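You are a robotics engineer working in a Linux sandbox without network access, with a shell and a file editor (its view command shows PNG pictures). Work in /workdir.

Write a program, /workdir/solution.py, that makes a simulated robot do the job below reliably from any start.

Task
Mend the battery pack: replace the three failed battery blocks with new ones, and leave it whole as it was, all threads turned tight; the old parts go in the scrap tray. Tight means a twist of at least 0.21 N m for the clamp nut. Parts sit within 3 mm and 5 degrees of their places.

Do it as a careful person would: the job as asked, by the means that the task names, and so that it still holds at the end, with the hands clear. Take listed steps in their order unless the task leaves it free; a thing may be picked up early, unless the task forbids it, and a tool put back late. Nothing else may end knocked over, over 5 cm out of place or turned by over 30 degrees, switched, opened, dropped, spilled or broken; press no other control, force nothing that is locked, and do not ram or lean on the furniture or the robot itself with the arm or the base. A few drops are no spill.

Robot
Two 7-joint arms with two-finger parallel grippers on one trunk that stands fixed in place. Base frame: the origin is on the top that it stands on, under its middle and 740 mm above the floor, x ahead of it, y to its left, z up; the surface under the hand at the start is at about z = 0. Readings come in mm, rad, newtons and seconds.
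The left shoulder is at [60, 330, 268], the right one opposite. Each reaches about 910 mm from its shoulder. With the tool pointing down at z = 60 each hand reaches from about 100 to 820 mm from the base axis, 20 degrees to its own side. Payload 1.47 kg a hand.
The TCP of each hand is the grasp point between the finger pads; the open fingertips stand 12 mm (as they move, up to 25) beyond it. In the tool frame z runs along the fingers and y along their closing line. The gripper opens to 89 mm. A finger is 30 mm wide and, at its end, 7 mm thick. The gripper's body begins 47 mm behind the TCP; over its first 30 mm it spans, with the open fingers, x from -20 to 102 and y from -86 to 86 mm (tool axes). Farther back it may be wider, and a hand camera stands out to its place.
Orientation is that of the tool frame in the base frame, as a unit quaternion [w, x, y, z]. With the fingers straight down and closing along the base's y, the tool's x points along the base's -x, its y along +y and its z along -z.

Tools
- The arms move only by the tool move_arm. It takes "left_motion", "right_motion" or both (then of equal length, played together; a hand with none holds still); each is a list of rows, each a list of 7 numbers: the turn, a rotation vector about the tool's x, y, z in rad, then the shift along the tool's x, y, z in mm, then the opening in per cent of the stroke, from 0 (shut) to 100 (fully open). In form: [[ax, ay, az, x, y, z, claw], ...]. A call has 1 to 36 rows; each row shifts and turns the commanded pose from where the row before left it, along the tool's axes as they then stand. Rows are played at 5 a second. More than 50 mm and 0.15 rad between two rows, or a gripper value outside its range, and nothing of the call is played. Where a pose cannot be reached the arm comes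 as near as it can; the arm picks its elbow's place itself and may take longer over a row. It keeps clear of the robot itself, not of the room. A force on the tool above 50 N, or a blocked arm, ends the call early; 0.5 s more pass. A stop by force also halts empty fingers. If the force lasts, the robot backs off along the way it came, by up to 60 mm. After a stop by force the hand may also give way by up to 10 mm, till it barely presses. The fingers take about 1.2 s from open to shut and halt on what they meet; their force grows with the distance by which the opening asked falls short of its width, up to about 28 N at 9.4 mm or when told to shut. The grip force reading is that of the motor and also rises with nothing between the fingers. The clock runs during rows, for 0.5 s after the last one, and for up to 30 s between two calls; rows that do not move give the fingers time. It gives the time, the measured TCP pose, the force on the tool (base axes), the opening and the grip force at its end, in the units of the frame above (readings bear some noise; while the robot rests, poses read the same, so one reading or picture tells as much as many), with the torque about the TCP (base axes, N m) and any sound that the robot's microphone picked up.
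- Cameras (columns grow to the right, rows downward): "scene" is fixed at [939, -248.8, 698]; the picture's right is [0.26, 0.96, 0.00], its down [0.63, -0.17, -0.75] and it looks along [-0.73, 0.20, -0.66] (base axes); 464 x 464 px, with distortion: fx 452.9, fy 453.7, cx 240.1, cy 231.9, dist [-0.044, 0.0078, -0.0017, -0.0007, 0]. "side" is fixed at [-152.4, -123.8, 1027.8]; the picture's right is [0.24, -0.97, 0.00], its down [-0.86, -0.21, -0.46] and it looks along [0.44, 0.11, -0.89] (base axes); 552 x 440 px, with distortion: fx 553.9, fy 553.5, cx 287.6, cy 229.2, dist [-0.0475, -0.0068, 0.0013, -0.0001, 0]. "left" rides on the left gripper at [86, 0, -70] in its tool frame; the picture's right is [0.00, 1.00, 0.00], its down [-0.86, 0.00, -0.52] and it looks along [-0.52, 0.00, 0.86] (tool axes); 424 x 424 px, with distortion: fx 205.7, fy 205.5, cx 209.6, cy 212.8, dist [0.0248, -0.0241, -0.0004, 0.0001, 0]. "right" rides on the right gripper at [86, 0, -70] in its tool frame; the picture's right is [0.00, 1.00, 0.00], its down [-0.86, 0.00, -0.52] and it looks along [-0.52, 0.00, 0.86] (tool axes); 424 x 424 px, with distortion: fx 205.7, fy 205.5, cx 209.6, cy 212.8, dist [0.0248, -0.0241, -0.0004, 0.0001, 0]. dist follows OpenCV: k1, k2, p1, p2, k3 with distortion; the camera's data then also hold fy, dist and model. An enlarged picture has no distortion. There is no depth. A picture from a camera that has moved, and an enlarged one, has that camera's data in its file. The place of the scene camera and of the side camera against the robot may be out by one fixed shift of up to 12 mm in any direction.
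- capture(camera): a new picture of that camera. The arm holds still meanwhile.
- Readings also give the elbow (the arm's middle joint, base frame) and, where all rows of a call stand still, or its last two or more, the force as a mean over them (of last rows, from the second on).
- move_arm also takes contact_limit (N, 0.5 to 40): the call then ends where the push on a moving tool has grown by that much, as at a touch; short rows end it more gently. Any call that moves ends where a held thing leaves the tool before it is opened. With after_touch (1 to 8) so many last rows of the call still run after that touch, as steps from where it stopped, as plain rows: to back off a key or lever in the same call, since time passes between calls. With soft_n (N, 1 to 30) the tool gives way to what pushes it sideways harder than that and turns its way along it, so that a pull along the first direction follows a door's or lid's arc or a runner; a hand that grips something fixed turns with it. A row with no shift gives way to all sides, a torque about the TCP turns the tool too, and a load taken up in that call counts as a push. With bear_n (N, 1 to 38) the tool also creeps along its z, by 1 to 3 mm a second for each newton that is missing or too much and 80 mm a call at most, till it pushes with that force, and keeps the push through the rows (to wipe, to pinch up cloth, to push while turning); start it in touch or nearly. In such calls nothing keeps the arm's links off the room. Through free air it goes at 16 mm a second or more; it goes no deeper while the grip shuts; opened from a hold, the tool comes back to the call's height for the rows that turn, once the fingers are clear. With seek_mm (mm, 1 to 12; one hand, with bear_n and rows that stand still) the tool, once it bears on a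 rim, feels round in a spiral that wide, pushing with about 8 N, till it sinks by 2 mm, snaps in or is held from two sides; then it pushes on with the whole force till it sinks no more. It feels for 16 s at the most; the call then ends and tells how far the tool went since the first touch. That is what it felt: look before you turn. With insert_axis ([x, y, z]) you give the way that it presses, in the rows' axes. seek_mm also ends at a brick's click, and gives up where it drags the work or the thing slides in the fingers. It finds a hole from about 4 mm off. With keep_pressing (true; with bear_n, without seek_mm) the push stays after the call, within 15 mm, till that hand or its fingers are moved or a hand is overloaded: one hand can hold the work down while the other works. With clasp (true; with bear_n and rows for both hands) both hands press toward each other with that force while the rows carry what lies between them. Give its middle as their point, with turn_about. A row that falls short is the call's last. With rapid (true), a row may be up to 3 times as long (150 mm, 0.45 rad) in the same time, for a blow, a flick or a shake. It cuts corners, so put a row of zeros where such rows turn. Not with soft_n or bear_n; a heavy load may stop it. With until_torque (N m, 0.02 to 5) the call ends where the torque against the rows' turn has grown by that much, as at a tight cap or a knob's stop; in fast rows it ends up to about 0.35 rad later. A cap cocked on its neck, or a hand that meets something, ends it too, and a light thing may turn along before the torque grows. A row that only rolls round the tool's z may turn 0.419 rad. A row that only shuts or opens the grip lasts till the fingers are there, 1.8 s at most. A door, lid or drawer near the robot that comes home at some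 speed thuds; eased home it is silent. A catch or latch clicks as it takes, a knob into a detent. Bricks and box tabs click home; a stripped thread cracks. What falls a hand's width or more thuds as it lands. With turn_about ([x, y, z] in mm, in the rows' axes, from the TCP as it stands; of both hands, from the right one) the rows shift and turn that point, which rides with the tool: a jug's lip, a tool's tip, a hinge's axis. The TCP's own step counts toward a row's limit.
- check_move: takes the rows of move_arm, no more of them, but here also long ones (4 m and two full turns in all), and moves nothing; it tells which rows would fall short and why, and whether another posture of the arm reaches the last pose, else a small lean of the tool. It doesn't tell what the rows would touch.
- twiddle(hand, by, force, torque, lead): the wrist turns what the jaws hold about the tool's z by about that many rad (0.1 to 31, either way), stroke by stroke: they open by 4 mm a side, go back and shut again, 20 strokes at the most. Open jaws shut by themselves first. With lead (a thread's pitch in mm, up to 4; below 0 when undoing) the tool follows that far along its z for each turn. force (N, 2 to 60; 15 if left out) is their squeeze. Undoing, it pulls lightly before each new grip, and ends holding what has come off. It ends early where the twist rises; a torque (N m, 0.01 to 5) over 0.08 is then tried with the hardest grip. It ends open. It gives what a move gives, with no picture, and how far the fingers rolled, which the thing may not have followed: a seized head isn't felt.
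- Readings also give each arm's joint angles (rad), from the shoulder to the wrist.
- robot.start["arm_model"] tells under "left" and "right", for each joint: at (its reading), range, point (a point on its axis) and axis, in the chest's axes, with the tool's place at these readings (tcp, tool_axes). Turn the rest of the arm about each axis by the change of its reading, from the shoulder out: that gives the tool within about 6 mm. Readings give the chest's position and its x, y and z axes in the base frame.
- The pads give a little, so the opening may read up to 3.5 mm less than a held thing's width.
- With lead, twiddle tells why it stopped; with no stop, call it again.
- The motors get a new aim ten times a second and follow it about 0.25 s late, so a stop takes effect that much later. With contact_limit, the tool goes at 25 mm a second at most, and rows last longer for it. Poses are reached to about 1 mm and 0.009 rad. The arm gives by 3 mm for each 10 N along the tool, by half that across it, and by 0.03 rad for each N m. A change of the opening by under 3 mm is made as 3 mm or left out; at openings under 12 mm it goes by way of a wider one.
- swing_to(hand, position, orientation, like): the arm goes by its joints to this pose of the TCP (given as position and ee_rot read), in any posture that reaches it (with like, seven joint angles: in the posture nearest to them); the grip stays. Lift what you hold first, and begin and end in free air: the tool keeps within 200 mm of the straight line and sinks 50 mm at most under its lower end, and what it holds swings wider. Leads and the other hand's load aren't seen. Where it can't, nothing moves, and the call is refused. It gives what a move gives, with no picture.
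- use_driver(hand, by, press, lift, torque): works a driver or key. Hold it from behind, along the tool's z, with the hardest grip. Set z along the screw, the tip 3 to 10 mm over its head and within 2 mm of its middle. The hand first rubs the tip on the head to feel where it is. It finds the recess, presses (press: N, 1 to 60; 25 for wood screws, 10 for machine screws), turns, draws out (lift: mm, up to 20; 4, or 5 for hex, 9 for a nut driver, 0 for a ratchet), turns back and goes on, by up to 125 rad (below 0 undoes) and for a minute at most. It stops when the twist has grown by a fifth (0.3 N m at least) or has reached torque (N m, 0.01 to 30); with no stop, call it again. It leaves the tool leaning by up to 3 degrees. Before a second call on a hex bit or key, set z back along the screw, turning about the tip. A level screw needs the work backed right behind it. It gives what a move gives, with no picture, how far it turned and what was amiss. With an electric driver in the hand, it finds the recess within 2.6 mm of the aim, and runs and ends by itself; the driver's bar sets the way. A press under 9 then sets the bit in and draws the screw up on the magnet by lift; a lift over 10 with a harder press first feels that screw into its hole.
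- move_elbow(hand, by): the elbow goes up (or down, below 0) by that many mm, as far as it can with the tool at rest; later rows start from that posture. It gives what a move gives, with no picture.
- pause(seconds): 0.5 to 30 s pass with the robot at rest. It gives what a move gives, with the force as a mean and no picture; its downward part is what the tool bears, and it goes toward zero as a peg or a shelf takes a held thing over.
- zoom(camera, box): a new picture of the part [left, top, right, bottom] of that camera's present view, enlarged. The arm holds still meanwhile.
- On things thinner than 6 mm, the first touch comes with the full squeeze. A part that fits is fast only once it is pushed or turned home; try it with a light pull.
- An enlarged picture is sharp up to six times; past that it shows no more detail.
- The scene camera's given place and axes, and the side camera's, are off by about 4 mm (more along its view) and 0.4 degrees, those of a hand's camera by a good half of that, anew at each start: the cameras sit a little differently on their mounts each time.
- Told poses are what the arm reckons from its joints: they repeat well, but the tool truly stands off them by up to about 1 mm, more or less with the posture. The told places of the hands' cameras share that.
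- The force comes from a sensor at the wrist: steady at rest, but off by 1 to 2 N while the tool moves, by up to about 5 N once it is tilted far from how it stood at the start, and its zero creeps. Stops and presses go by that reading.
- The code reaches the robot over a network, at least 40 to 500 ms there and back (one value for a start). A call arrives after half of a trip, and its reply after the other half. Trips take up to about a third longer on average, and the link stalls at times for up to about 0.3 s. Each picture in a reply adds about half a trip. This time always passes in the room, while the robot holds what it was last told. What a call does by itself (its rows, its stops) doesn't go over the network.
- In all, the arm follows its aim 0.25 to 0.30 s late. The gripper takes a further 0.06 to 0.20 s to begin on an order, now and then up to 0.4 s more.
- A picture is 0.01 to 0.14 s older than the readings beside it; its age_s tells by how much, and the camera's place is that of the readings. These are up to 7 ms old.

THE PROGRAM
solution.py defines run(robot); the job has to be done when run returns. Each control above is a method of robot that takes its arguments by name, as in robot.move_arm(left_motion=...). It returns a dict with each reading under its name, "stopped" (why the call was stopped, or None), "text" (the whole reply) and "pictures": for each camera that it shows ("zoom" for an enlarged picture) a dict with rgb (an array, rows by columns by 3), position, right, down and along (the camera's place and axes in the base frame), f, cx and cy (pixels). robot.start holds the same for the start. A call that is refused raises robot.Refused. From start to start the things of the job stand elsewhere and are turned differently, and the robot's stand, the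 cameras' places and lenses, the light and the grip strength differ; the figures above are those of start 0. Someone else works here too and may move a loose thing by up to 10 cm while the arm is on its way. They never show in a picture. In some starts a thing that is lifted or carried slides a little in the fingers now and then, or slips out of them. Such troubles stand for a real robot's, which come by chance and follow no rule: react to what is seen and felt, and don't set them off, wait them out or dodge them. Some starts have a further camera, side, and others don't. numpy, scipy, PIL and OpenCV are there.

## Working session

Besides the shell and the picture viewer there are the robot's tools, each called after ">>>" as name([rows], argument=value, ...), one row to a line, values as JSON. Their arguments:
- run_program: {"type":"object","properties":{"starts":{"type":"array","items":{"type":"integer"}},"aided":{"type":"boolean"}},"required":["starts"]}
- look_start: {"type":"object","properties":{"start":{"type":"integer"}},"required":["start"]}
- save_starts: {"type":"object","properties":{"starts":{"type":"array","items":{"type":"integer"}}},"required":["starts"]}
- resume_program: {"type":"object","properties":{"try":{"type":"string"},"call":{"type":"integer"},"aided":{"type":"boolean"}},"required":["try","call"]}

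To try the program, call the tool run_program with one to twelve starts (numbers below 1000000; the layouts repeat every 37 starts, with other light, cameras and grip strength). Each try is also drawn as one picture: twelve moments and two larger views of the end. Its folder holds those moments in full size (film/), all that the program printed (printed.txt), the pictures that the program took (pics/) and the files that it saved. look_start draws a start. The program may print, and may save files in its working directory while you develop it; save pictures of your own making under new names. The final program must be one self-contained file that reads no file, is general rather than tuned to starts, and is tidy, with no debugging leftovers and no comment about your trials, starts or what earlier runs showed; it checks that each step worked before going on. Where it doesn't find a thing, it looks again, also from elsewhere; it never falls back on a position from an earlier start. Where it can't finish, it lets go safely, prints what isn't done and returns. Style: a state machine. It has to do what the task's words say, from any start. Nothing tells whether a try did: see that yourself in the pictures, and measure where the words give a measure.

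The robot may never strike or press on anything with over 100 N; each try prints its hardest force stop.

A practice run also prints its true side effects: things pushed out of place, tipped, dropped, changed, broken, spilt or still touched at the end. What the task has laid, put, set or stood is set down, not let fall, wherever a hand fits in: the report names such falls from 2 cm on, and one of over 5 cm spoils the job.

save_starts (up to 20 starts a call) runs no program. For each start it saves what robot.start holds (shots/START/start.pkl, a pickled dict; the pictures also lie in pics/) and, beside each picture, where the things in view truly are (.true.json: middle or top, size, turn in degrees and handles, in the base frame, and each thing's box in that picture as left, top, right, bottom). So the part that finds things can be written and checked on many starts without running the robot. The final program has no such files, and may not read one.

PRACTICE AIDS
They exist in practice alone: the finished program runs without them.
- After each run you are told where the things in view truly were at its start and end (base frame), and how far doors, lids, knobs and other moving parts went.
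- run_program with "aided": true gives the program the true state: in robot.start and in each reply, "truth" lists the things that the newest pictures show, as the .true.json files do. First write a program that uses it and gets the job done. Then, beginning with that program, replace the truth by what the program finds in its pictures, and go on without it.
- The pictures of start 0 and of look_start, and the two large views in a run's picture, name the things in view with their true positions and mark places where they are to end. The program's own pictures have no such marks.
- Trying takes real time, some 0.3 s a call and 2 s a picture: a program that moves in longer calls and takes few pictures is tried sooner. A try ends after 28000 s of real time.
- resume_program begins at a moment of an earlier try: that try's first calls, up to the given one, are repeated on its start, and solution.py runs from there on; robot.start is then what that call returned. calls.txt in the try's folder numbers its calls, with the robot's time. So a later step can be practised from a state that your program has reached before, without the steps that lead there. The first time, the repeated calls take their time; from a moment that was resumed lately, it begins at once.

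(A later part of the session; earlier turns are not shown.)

>>> run_program(starts=[259,260,261,262,263,264,265,32,33,34,35,36])

```text
start 259: the program ran to its end; ended at 1238 s after 685 calls; force stops 0; side effects: none; picture: runs/049_start259/film.png
truly, at the start (base frame, mm): battery block middle [201.0, 297.0, 33.0], turned -143.0 degrees; battery block middle [315.0, 53.0, 39.0], turned -90.0 degrees; battery block middle [116.0, 73.0, 33.0], turned 34.0 degrees; battery block middle [315.0, -31.0, 39.0], turned -90.0 degrees; battery block middle [315.0, -73.0, 39.0], turned -90.0 degrees; battery block middle [374.0, 286.0, 33.0], turned -106.0 degrees; clamp bar middle [315.0, -10.0, 80.0], turned -90.0 degrees; red bus bar middle [353.0, -10.0, 84.0], turned -90.0 degrees; black bus bar middle [277.0, -10.0, 84.0], turned -90.0 degrees; clamp nut middle [315.0, 130.0, 91.0], turned -90.0 degrees; clamp nut middle [315.0, -150.0, 91.0], turned -90.0 degrees; failed battery block middle [315.0, 95.0, 39.0], turned -90.0 degrees; failed battery block middle [315.0, 11.0, 39.0], turned -90.0 degrees; failed battery block middle [315.0, -115.0, 39.0], turned -90.0 degrees; scrap tray top [295.0, -340.0, 4.0], turned -90.0 degrees; leaflet middle [556.0, -5.0, 133.0], turned -88.0 degrees
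truly, at the end (base frame, mm): battery block middle [315.0, 11.0, 39.0], turned -90.0 degrees; battery block middle [315.0, 53.0, 39.0], turned -90.0 degrees; battery block middle [315.0, 95.0, 39.0], turned -90.0 degrees; battery block middle [315.0, -31.0, 39.0], turned -90.0 degrees; battery block middle [315.0, -73.0, 39.0], turned -90.0 degrees; battery block middle [314.0, -115.0, 39.0], turned -90.0 degrees; clamp bar middle [314.0, -10.0, 80.0], turned -90.0 degrees; red bus bar middle [353.0, -10.0, 84.0], turned -90.0 degrees; black bus bar middle [277.0, -10.0, 84.0], turned -90.0 degrees; clamp nut middle [315.0, 130.0, 91.0], turned -125.0 degrees; clamp nut middle [315.0, -150.0, 91.0], turned -131.0 degrees; failed battery block middle [310.0, -270.0, 37.0], turned -90.0 degrees; failed battery block middle [350.0, -412.0, 37.0], turned -90.0 degrees; failed battery block middle [386.0, -305.0, 37.0], turned 180.0 degrees; scrap tray top [295.0, -340.0, 4.0], turned -90.0 degrees; scrap tray middle [295.0, -340.0, 20.0], turned -90.0 degrees
SCRAP_BLOCK: the failed block slipped out of the fingers
SCRAP_BLOCK: the failed block slipped out of the fingers
The pack is mended.

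start 260: the program ran to its end; ended at 1003 s after 532 calls; force stops 0; side effects: none; picture: runs/049_start260/film.png
truly, at the start (base frame, mm): battery block middle [419.0, 282.0, 33.0], turned 151.0 degrees; battery block middle [365.0, 103.0, 39.0], turned -90.0 degrees; battery block middle [275.0, 282.0, 33.0], turned 175.0 degrees; battery block middle [365.0, 19.0, 39.0], turned -90.0 degrees; battery block middle [365.0, -23.0, 39.0], turned -90.0 degrees; battery block middle [326.0, 476.0, 33.0], turned 0.0 degrees; clamp bar middle [365.0, 40.0, 80.0], turned -90.0 degrees; red bus bar middle [403.0, 40.0, 84.0], turned -90.0 degrees; black bus bar middle [327.0, 40.0, 84.0], turned -90.0 degrees; clamp nut middle [365.0, 180.0, 91.0], turned -90.0 degrees; clamp nut middle [365.0, -100.0, 91.0], turned -90.0 degrees; failed battery block middle [365.0, 145.0, 39.0], turned -90.0 degrees; failed battery block middle [365.0, 61.0, 39.0], turned -90.0 degrees; failed battery block middle [365.0, -65.0, 39.0], turned -90.0 degrees; scrap tray top [345.0, -290.0, 4.0], turned -90.0 degrees; battery cradle middle [365.0, 40.0, 43.0], turned -90.0 degrees
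truly, at the end (base frame, mm): battery block middle [365.0, -65.0, 39.0], turned -90.0 degrees; battery block middle [365.0, 103.0, 39.0], turned -90.0 degrees; battery block middle [365.0, 61.0, 39.0], turned -90.0 degrees; battery block middle [365.0, 19.0, 39.0], turned -90.0 degrees; battery block middle [365.0, -23.0, 39.0], turned -90.0 degrees; battery block middle [365.0, 145.0, 39.0], turned -90.0 degrees; clamp bar middle [364.0, 39.0, 80.0], turned -90.0 degrees; red bus bar middle [403.0, 40.0, 84.0], turned -90.0 degrees; black bus bar middle [327.0, 40.0, 84.0], turned -90.0 degrees; clamp nut middle [365.0, 180.0, 91.0], turned 98.0 degrees; clamp nut middle [365.0, -100.0, 91.0], turned 98.0 degrees; failed battery block middle [401.0, -361.0, 37.0], turned -90.0 degrees; failed battery block middle [290.0, -219.0, 37.0], turned -90.0 degrees; failed battery block middle [434.0, -257.0, 37.0], turned 180.0 degrees; scrap tray top [345.0, -290.0, 4.0], turned -90.0 degrees; scrap tray middle [345.0, -290.0, 20.0], turned -90.0 degrees
The pack is mended.

start 261: the program ran to its end; ended at 1043 s after 562 calls; force stops 0; side effects: none; picture: runs/049_start261/film.png
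truly, at the start (base frame, mm): battery block middle [480.0, 45.0, 33.0], turned -38.0 degrees; battery block middle [365.0, 3.0, 39.0], turned -90.0 degrees; battery block middle [430.0, 154.0, 33.0], turned -120.0 degrees; battery block middle [365.0, -81.0, 39.0], turned -90.0 degrees; battery block middle [365.0, -123.0, 39.0], turned -90.0 degrees; battery block middle [238.0, 227.0, 33.0], turned -69.0 degrees; clamp bar middle [365.0, -60.0, 80.0], turned -90.0 degrees; red bus bar middle [403.0, -60.0, 84.0], turned -90.0 degrees; black bus bar middle [327.0, -60.0, 84.0], turned -90.0 degrees; clamp nut middle [365.0, 80.0, 91.0], turned -90.0 degrees; clamp nut middle [365.0, -200.0, 91.0], turned -90.0 degrees; failed battery block middle [365.0, 45.0, 39.0], turned -90.0 degrees; failed battery block middle [365.0, -39.0, 39.0], turned -90.0 degrees; failed battery block middle [365.0, -165.0, 39.0], turned -90.0 degrees; scrap tray top [345.0, -390.0, 4.0], turned -90.0 degrees; leaflet middle [645.0, -50.0, 133.0], turned -88.0 degrees
truly, at the end (base frame, mm): battery block middle [365.0, -40.0, 39.0], turned -90.0 degrees; battery block middle [365.0, 3.0, 39.0], turned -90.0 degrees; battery block middle [365.0, -165.0, 39.0], turned -90.0 degrees; battery block middle [365.0, -81.0, 39.0], turned -90.0 degrees; battery block middle [365.0, -123.0, 39.0], turned -90.0 degrees; battery block middle [365.0, 45.0, 39.0], turned -90.0 degrees; clamp bar middle [364.0, -60.0, 80.0], turned -90.0 degrees; red bus bar middle [403.0, -60.0, 84.0], turned -90.0 degrees; black bus bar middle [327.0, -60.0, 84.0], turned -90.0 degrees; clamp nut middle [365.0, 80.0, 91.0], turned 112.0 degrees; clamp nut middle [365.0, -200.0, 91.0], turned -117.0 degrees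; failed battery block middle [402.0, -460.0, 37.0], turned -90.0 degrees; failed battery block middle [292.0, -320.0, 37.0], turned 90.0 degrees; failed battery block middle [438.0, -357.0, 37.0], turned -180.0 degrees; scrap tray top [345.0, -390.0, 4.0], turned -90.0 degrees; scrap tray middle [345.0, -390.0, 20.0], turned -90.0 degrees
The pack is mended.

start 262: the program ran to its end; ended at 1158 s after 590 calls; force stops 0; side effects: none; picture: runs/049_start262/film.png
truly, at the start (base frame, mm): battery block middle [489.0, 30.0, 33.0], turned -147.0 degrees; battery block middle [365.0, 53.0, 39.0], turned -90.0 degrees; battery block middle [456.0, 393.0, 33.0], turned -165.0 degrees; battery block middle [365.0, -31.0, 39.0], turned -90.0 degrees; battery block middle [365.0, -73.0, 39.0], turned -90.0 degrees; battery block middle [183.0, 342.0, 33.0], turned -129.0 degrees; clamp bar middle [365.0, -10.0, 80.0], turned -90.0 degrees; red bus bar middle [403.0, -10.0, 84.0], turned -90.0 degrees; black bus bar middle [327.0, -10.0, 84.0], turned -90.0 degrees; clamp nut middle [365.0, 130.0, 91.0], turned -90.0 degrees; clamp nut middle [365.0, -150.0, 91.0], turned -90.0 degrees; failed battery block middle [365.0, 95.0, 39.0], turned -90.0 degrees; failed battery block middle [365.0, 11.0, 39.0], turned -90.0 degrees; failed battery block middle [365.0, -115.0, 39.0], turned -90.0 degrees; scrap tray top [345.0, -340.0, 4.0], turned -90.0 degrees; battery cradle middle [365.0, -10.0, 43.0], turned -90.0 degrees
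truly, at the end (base frame, mm): battery block middle [365.0, 11.0, 39.0], turned -90.0 degrees; battery block middle [365.0, 53.0, 39.0], turned -90.0 degrees; battery block middle [365.0, -114.0, 39.0], turned -90.0 degrees; battery block middle [365.0, -31.0, 39.0], turned -90.0 degrees; battery block middle [365.0, -73.0, 39.0], turned -90.0 degrees; battery block middle [364.0, 96.0, 39.0], turned -90.0 degrees; clamp bar middle [364.0, -11.0, 80.0], turned -90.0 degrees; red bus bar middle [403.0, -10.0, 84.0], turned -90.0 degrees; black bus bar middle [327.0, -10.0, 84.0], turned -90.0 degrees; clamp nut middle [365.0, 130.0, 91.0], turned -21.0 degrees; clamp nut middle [365.0, -150.0, 91.0], turned 79.0 degrees; failed battery block middle [402.0, -411.0, 37.0], turned -90.0 degrees; failed battery block middle [293.0, -270.0, 37.0], turned 90.0 degrees; failed battery block middle [438.0, -304.0, 37.0], turned 180.0 degrees; scrap tray top [345.0, -340.0, 4.0], turned -90.0 degrees; scrap tray middle [345.0, -340.0, 20.0], turned -90.0 degrees
The pack is mended.

start 263: the program ran to its end; ended at 1043 s after 551 calls; force stops 0; side effects: none; picture: runs/049_start263/film.png
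truly, at the start (base frame, mm): battery block middle [375.0, 395.0, 33.0], turned 133.0 degrees; battery block middle [365.0, 3.0, 39.0], turned -90.0 degrees; battery block middle [246.0, 299.0, 33.0], turned -96.0 degrees; battery block middle [365.0, -81.0, 39.0], turned -90.0 degrees; battery block middle [365.0, -123.0, 39.0], turned -90.0 degrees; battery block middle [327.0, 202.0, 33.0], turned 150.0 degrees; clamp bar middle [365.0, -60.0, 80.0], turned -90.0 degrees; red bus bar middle [403.0, -60.0, 84.0], turned -90.0 degrees; black bus bar middle [327.0, -60.0, 84.0], turned -90.0 degrees; clamp nut middle [365.0, 80.0, 91.0], turned -90.0 degrees; clamp nut middle [365.0, -200.0, 91.0], turned -90.0 degrees; failed battery block middle [365.0, 45.0, 39.0], turned -90.0 degrees; failed battery block middle [365.0, -39.0, 39.0], turned -90.0 degrees; failed battery block middle [365.0, -165.0, 39.0], turned -90.0 degrees; scrap tray top [345.0, -390.0, 4.0], turned -90.0 degrees; leaflet middle [620.0, 18.0, 133.0], turned -85.0 degrees
truly, at the end (base frame, mm): battery block middle [365.0, 45.0, 39.0], turned -90.0 degrees; battery block middle [364.0, 3.0, 39.0], turned -90.0 degrees; battery block middle [364.0, -165.0, 39.0], turned -90.0 degrees; battery block middle [364.0, -81.0, 39.0], turned -90.0 degrees; battery block middle [364.0, -123.0, 39.0], turned -90.0 degrees; battery block middle [364.0, -39.0, 39.0], turned -90.0 degrees; clamp bar middle [364.0, -61.0, 80.0], turned -90.0 degrees; red bus bar middle [402.0, -60.0, 84.0], turned -90.0 degrees; black bus bar middle [326.0, -60.0, 84.0], turned -90.0 degrees; clamp nut middle [365.0, 80.0, 91.0], turned -32.0 degrees; clamp nut middle [364.0, -200.0, 91.0], turned -48.0 degrees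; failed battery block middle [400.0, -459.0, 37.0], turned -91.0 degrees; failed battery block middle [289.0, -319.0, 37.0], turned 90.0 degrees; failed battery block middle [434.0, -357.0, 37.0], turned -180.0 degrees; scrap tray top [345.0, -390.0, 4.0], turned -90.0 degrees; scrap tray middle [345.0, -390.0, 20.0], turned -90.0 degrees
FIT_BLOCK: the right arm did not get there
The pack is mended.

start 264: the program ran to its end; ended at 1244 s after 726 calls; force stops 0; side effects: none; picture: runs/049_start264/film.png
truly, at the start (base frame, mm): battery block middle [438.0, 322.0, 33.0], turned -31.0 degrees; battery block middle [315.0, 103.0, 39.0], turned -90.0 degrees; battery block middle [344.0, 234.0, 33.0], turned 85.0 degrees; battery block middle [315.0, 19.0, 39.0], turned -90.0 degrees; battery block middle [315.0, -23.0, 39.0], turned -90.0 degrees; battery block middle [76.0, 107.0, 33.0], turned -121.0 degrees; clamp bar middle [315.0, 40.0, 80.0], turned -90.0 degrees; red bus bar middle [353.0, 40.0, 84.0], turned -90.0 degrees; black bus bar middle [277.0, 40.0, 84.0], turned -90.0 degrees; clamp nut middle [315.0, 180.0, 91.0], turned -90.0 degrees; clamp nut middle [315.0, -100.0, 91.0], turned -90.0 degrees; failed battery block middle [315.0, 145.0, 39.0], turned -90.0 degrees; failed battery block middle [315.0, 61.0, 39.0], turned -90.0 degrees; failed battery block middle [315.0, -65.0, 39.0], turned -90.0 degrees; scrap tray top [295.0, -290.0, 4.0], turned -90.0 degrees; leaflet middle [587.0, -61.0, 133.0], turned -92.0 degrees
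truly, at the end (base frame, mm): battery block middle [316.0, -65.0, 39.0], turned -90.0 degrees; battery block middle [315.0, 103.0, 39.0], turned -90.0 degrees; battery block middle [314.0, 145.0, 39.0], turned -90.0 degrees; battery block middle [315.0, 19.0, 39.0], turned -90.0 degrees; battery block middle [315.0, -23.0, 39.0], turned -90.0 degrees; battery block middle [316.0, 62.0, 39.0], turned -90.0 degrees; clamp bar middle [315.0, 40.0, 80.0], turned -90.0 degrees; red bus bar middle [353.0, 40.0, 84.0], turned -90.0 degrees; black bus bar middle [277.0, 40.0, 84.0], turned -90.0 degrees; clamp nut middle [315.0, 180.0, 91.0], turned -70.0 degrees; clamp nut middle [315.0, -100.0, 91.0], turned 138.0 degrees; failed battery block middle [261.0, -219.0, 37.0], turned -90.0 degrees; failed battery block middle [351.0, -361.0, 37.0], turned 90.0 degrees; failed battery block middle [382.0, -257.0, 37.0], turned 180.0 degrees; scrap tray top [295.0, -290.0, 4.0], turned -90.0 degrees; scrap tray middle [295.0, -290.0, 20.0], turned -90.0 degrees
FIT_BLOCK: the fingers do not get round the new block
FIT_BLOCK: the fingers do not get round the new block
The pack is mended.

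start 265: the program ran to its end; ended at 1124 s after 544 calls; force stops 0; side effects: none; picture: runs/049_start265/film.png
truly, at the start (base frame, mm): battery block middle [206.0, 418.0, 33.0], turned 12.0 degrees; battery block middle [315.0, 53.0, 39.0], turned -90.0 degrees; battery block middle [375.0, 430.0, 33.0], turned -125.0 degrees; battery block middle [315.0, -31.0, 39.0], turned -90.0 degrees; battery block middle [315.0, -73.0, 39.0], turned -90.0 degrees; battery block middle [263.0, 273.0, 33.0], turned -154.0 degrees; clamp bar middle [315.0, -10.0, 80.0], turned -90.0 degrees; red bus bar middle [353.0, -10.0, 84.0], turned -90.0 degrees; black bus bar middle [277.0, -10.0, 84.0], turned -90.0 degrees; clamp nut middle [315.0, 130.0, 91.0], turned -90.0 degrees; clamp nut middle [315.0, -150.0, 91.0], turned -90.0 degrees; failed battery block middle [315.0, 95.0, 39.0], turned -90.0 degrees; failed battery block middle [315.0, 11.0, 39.0], turned -90.0 degrees; failed battery block middle [315.0, -115.0, 39.0], turned -90.0 degrees; scrap tray top [295.0, -340.0, 4.0], turned -90.0 degrees; leaflet middle [570.0, -139.0, 133.0], turned -92.0 degrees
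truly, at the end (base frame, mm): battery block middle [315.0, -115.0, 39.0], turned -90.0 degrees; battery block middle [315.0, 53.0, 39.0], turned -90.0 degrees; battery block middle [315.0, 12.0, 39.0], turned -90.0 degrees; battery block middle [315.0, -31.0, 39.0], turned -90.0 degrees; battery block middle [315.0, -73.0, 39.0], turned -90.0 degrees; battery block middle [315.0, 95.0, 39.0], turned -90.0 degrees; clamp bar middle [314.0, -9.0, 80.0], turned -90.0 degrees; red bus bar middle [353.0, -10.0, 84.0], turned -90.0 degrees; black bus bar middle [277.0, -10.0, 84.0], turned -90.0 degrees; clamp nut middle [315.0, 130.0, 91.0], turned 65.0 degrees; clamp nut middle [315.0, -150.0, 91.0], turned -1.0 degrees; failed battery block middle [263.0, -270.0, 37.0], turned -90.0 degrees; failed battery block middle [349.0, -411.0, 37.0], turned -90.0 degrees; failed battery block middle [385.0, -305.0, 37.0], turned 180.0 degrees; scrap tray top [295.0, -340.0, 4.0], turned -90.0 degrees; scrap tray middle [295.0, -340.0, 20.0], turned -90.0 degrees
The pack is mended.

start 32: the program ran to its end; ended at 1331 s after 625 calls; force stops 0; side effects: none; picture: runs/049_start32/film.png
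truly, at the start (base frame, mm): battery block middle [142.0, 34.0, 33.0], turned 74.0 degrees; battery block middle [315.0, 3.0, 39.0], turned -90.0 degrees; battery block middle [358.0, 285.0, 33.0], turned -165.0 degrees; battery block middle [315.0, -81.0, 39.0], turned -90.0 degrees; battery block middle [315.0, -123.0, 39.0], turned -90.0 degrees; battery block middle [290.0, 389.0, 33.0], turned -122.0 degrees; clamp bar middle [315.0, -60.0, 80.0], turned -90.0 degrees; red bus bar middle [353.0, -60.0, 84.0], turned -90.0 degrees; black bus bar middle [277.0, -60.0, 84.0], turned -90.0 degrees; clamp nut middle [315.0, 80.0, 91.0], turned -90.0 degrees; clamp nut middle [315.0, -200.0, 91.0], turned -90.0 degrees; failed battery block middle [315.0, 45.0, 39.0], turned -90.0 degrees; failed battery block middle [315.0, -39.0, 39.0], turned -90.0 degrees; failed battery block middle [315.0, -165.0, 39.0], turned -90.0 degrees; scrap tray top [295.0, -390.0, 4.0], turned -90.0 degrees; leaflet middle [532.0, 2.0, 133.0], turned -81.0 degrees
truly, at the end (base frame, mm): battery block middle [315.0, -39.0, 39.0], turned -90.0 degrees; battery block middle [315.0, 3.0, 39.0], turned -90.0 degrees; battery block middle [316.0, -165.0, 39.0], turned -90.0 degrees; battery block middle [315.0, -81.0, 39.0], turned -90.0 degrees; battery block middle [315.0, -123.0, 39.0], turned -90.0 degrees; battery block middle [315.0, 45.0, 39.0], turned -90.0 degrees; clamp bar middle [314.0, -61.0, 80.0], turned -90.0 degrees; red bus bar middle [353.0, -60.0, 84.0], turned -90.0 degrees; black bus bar middle [277.0, -60.0, 84.0], turned -90.0 degrees; clamp nut middle [315.0, 80.0, 91.0], turned 52.0 degrees; clamp nut middle [315.0, -200.0, 91.0], turned 69.0 degrees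; failed battery block middle [267.0, -319.0, 37.0], turned -90.0 degrees; failed battery block middle [351.0, -458.0, 37.0], turned 90.0 degrees; failed battery block middle [386.0, -353.0, 37.0], turned -180.0 degrees; scrap tray top [295.0, -390.0, 4.0], turned -90.0 degrees; scrap tray middle [295.0, -390.0, 20.0], turned -90.0 degrees
The pack is mended.

start 33: the program ran to its end; ended at 949 s after 530 calls; force stops 0; side effects: none; picture: runs/049_start33/film.png
truly, at the start (base frame, mm): battery block middle [313.0, 349.0, 33.0], turned 124.0 degrees; battery block middle [365.0, 103.0, 39.0], turned -90.0 degrees; battery block middle [421.0, 418.0, 33.0], turned -88.0 degrees; battery block middle [365.0, 19.0, 39.0], turned -90.0 degrees; battery block middle [365.0, -23.0, 39.0], turned -90.0 degrees; battery block middle [289.0, 494.0, 33.0], turned -5.0 degrees; clamp bar middle [365.0, 40.0, 80.0], turned -90.0 degrees; red bus bar middle [403.0, 40.0, 84.0], turned -90.0 degrees; black bus bar middle [327.0, 40.0, 84.0], turned -90.0 degrees; clamp nut middle [365.0, 180.0, 91.0], turned -90.0 degrees; clamp nut middle [365.0, -100.0, 91.0], turned -90.0 degrees; failed battery block middle [365.0, 145.0, 39.0], turned -90.0 degrees; failed battery block middle [365.0, 61.0, 39.0], turned -90.0 degrees; failed battery block middle [365.0, -65.0, 39.0], turned -90.0 degrees; scrap tray top [345.0, -290.0, 4.0], turned -90.0 degrees; battery cradle middle [365.0, 40.0, 43.0], turned -90.0 degrees
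truly, at the end (base frame, mm): battery block middle [365.0, 145.0, 39.0], turned -90.0 degrees; battery block middle [364.0, 103.0, 39.0], turned -90.0 degrees; battery block middle [365.0, -64.0, 39.0], turned -90.0 degrees; battery block middle [365.0, 19.0, 39.0], turned -90.0 degrees; battery block middle [365.0, -23.0, 39.0], turned -90.0 degrees; battery block middle [365.0, 62.0, 39.0], turned -90.0 degrees; clamp bar middle [364.0, 40.0, 80.0], turned -90.0 degrees; red bus bar middle [403.0, 40.0, 84.0], turned -90.0 degrees; black bus bar middle [327.0, 40.0, 84.0], turned -90.0 degrees; clamp nut middle [365.0, 180.0, 91.0], turned 90.0 degrees; clamp nut middle [365.0, -100.0, 91.0], turned 165.0 degrees; failed battery block middle [400.0, -359.0, 37.0], turned -91.0 degrees; failed battery block middle [291.0, -220.0, 37.0], turned -90.0 degrees; failed battery block middle [435.0, -253.0, 37.0], turned -180.0 degrees; scrap tray top [345.0, -290.0, 4.0], turned -90.0 degrees; scrap tray middle [345.0, -290.0, 20.0], turned -90.0 degrees
The pack is mended.

start 34: the program ran to its end; ended at 955 s after 557 calls; force stops 0; side effects: none; picture: runs/049_start34/film.png
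truly, at the start (base frame, mm): battery block middle [221.0, -9.0, 33.0], turned 151.0 degrees; battery block middle [365.0, 103.0, 39.0], turned -90.0 degrees; battery block middle [246.0, 141.0, 33.0], turned -18.0 degrees; battery block middle [365.0, 19.0, 39.0], turned -90.0 degrees; battery block middle [365.0, -23.0, 39.0], turned -90.0 degrees; battery block middle [250.0, 413.0, 33.0], turned 135.0 degrees; clamp bar middle [365.0, 40.0, 80.0], turned -90.0 degrees; red bus bar middle [403.0, 40.0, 84.0], turned -90.0 degrees; black bus bar middle [327.0, 40.0, 84.0], turned -90.0 degrees; clamp nut middle [365.0, 180.0, 91.0], turned -90.0 degrees; clamp nut middle [365.0, -100.0, 91.0], turned -90.0 degrees; failed battery block middle [365.0, 145.0, 39.0], turned -90.0 degrees; failed battery block middle [365.0, 61.0, 39.0], turned -90.0 degrees; failed battery block middle [365.0, -65.0, 39.0], turned -90.0 degrees; scrap tray top [345.0, -290.0, 4.0], turned -90.0 degrees; scrap tray middle [345.0, -290.0, 20.0], turned -90.0 degrees
truly, at the end (base frame, mm): battery block middle [365.0, 62.0, 39.0], turned -90.0 degrees; battery block middle [365.0, 104.0, 39.0], turned -90.0 degrees; battery block middle [364.0, 146.0, 39.0], turned -90.0 degrees; battery block middle [365.0, 19.0, 39.0], turned -90.0 degrees; battery block middle [365.0, -23.0, 39.0], turned -90.0 degrees; battery block middle [365.0, -64.0, 39.0], turned -90.0 degrees; clamp bar middle [364.0, 40.0, 80.0], turned -90.0 degrees; red bus bar middle [403.0, 40.0, 84.0], turned -90.0 degrees; black bus bar middle [327.0, 40.0, 84.0], turned -90.0 degrees; clamp nut middle [364.0, 180.0, 91.0], turned -65.0 degrees; clamp nut middle [365.0, -100.0, 91.0], turned -119.0 degrees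; failed battery block middle [401.0, -359.0, 37.0], turned -90.0 degrees; failed battery block middle [292.0, -220.0, 37.0], turned 90.0 degrees; failed battery block middle [438.0, -257.0, 37.0], turned -180.0 degrees; scrap tray top [345.0, -290.0, 4.0], turned -90.0 degrees; scrap tray middle [345.0, -290.0, 20.0], turned -90.0 degrees
The pack is mended.

start 35: the program ran to its end; ended at 1051 s after 568 calls; force stops 0; side effects: none; picture: runs/049_start35/film.png
truly, at the start (base frame, mm): battery block middle [492.0, 22.0, 33.0], turned -169.0 degrees; battery block middle [365.0, 3.0, 39.0], turned -90.0 degrees; battery block middle [211.0, 367.0, 33.0], turned 143.0 degrees; battery block middle [365.0, -81.0, 39.0], turned -90.0 degrees; battery block middle [365.0, -123.0, 39.0], turned -90.0 degrees; battery block middle [516.0, 334.0, 33.0], turned 131.0 degrees; clamp bar middle [365.0, -60.0, 80.0], turned -90.0 degrees; red bus bar middle [403.0, -60.0, 84.0], turned -90.0 degrees; black bus bar middle [327.0, -60.0, 84.0], turned -90.0 degrees; clamp nut middle [365.0, 80.0, 91.0], turned -90.0 degrees; clamp nut middle [365.0, -200.0, 91.0], turned -90.0 degrees; failed battery block middle [365.0, 45.0, 39.0], turned -90.0 degrees; failed battery block middle [365.0, -39.0, 39.0], turned -90.0 degrees; failed battery block middle [365.0, -165.0, 39.0], turned -90.0 degrees; scrap tray top [345.0, -390.0, 4.0], turned -90.0 degrees; battery cradle middle [365.0, -60.0, 43.0], turned -90.0 degrees
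truly, at the end (base frame, mm): battery block middle [364.0, -165.0, 39.0], turned -90.0 degrees; battery block middle [365.0, 3.0, 39.0], turned -90.0 degrees; battery block middle [364.0, 46.0, 39.0], turned -90.0 degrees; battery block middle [365.0, -81.0, 39.0], turned -90.0 degrees; battery block middle [365.0, -123.0, 39.0], turned -90.0 degrees; battery block middle [366.0, -39.0, 39.0], turned -90.0 degrees; clamp bar middle [364.0, -60.0, 80.0], turned -90.0 degrees; red bus bar middle [403.0, -60.0, 84.0], turned -90.0 degrees; black bus bar middle [327.0, -60.0, 84.0], turned -90.0 degrees; clamp nut middle [365.0, 80.0, 91.0], turned 160.0 degrees; clamp nut middle [365.0, -200.0, 91.0], turned -1.0 degrees; failed battery block middle [401.0, -459.0, 37.0], turned -91.0 degrees; failed battery block middle [290.0, -320.0, 37.0], turned 90.0 degrees; failed battery block middle [434.0, -355.0, 37.0], turned 180.0 degrees; scrap tray top [345.0, -390.0, 4.0], turned -90.0 degrees; scrap tray middle [345.0, -390.0, 20.0], turned -90.0 degrees
The pack is mended.

start 36: the program ran to its end; ended at 1791 s after 964 calls; force stops 0; side effects: none; picture: runs/049_start36/film.png
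truly, at the start (base frame, mm): battery block middle [477.0, -43.0, 33.0], turned 1.0 degrees; battery block middle [365.0, 3.0, 39.0], turned -90.0 degrees; battery block middle [176.0, 299.0, 33.0], turned -31.0 degrees; battery block middle [365.0, -81.0, 39.0], turned -90.0 degrees; battery block middle [365.0, -123.0, 39.0], turned -90.0 degrees; battery block middle [282.0, 337.0, 33.0], turned -94.0 degrees; clamp bar middle [365.0, -60.0, 80.0], turned -90.0 degrees; red bus bar middle [403.0, -60.0, 84.0], turned -90.0 degrees; black bus bar middle [327.0, -60.0, 84.0], turned -90.0 degrees; clamp nut middle [365.0, 80.0, 91.0], turned -90.0 degrees; clamp nut middle [365.0, -200.0, 91.0], turned -90.0 degrees; failed battery block middle [365.0, 45.0, 39.0], turned -90.0 degrees; failed battery block middle [365.0, -39.0, 39.0], turned -90.0 degrees; failed battery block middle [365.0, -165.0, 39.0], turned -90.0 degrees; scrap tray top [345.0, -390.0, 4.0], turned -90.0 degrees; scrap tray middle [345.0, -390.0, 20.0], turned -90.0 degrees
truly, at the end (base frame, mm): battery block middle [364.0, 46.0, 39.0], turned -90.0 degrees; battery block middle [365.0, 3.0, 39.0], turned -90.0 degrees; battery block middle [365.0, -39.0, 39.0], turned -90.0 degrees; battery block middle [365.0, -81.0, 39.0], turned -90.0 degrees; battery block middle [365.0, -123.0, 39.0], turned -90.0 degrees; battery block middle [366.0, -165.0, 39.0], turned -90.0 degrees; clamp bar middle [364.0, -60.0, 80.0], turned -90.0 degrees; red bus bar middle [403.0, -60.0, 84.0], turned -90.0 degrees; black bus bar middle [327.0, -60.0, 84.0], turned -90.0 degrees; clamp nut middle [365.0, 80.0, 91.0], turned 29.0 degrees; clamp nut middle [365.0, -200.0, 91.0], turned -65.0 degrees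; failed battery block middle [401.0, -458.0, 37.0], turned -90.0 degrees; failed battery block middle [288.0, -322.0, 37.0], turned 90.0 degrees; failed battery block middle [434.0, -357.0, 37.0], turned 180.0 degrees; scrap tray top [345.0, -390.0, 4.0], turned -90.0 degrees; scrap tray middle [345.0, -390.0, 20.0], turned -90.0 degrees
FIT_BLOCK: the new block slipped out of the fingers
START_NUT: the clamp nut slipped out of the fingers
START_NUT: the clamp nut slipped out of the fingers
The pack is mended.
```

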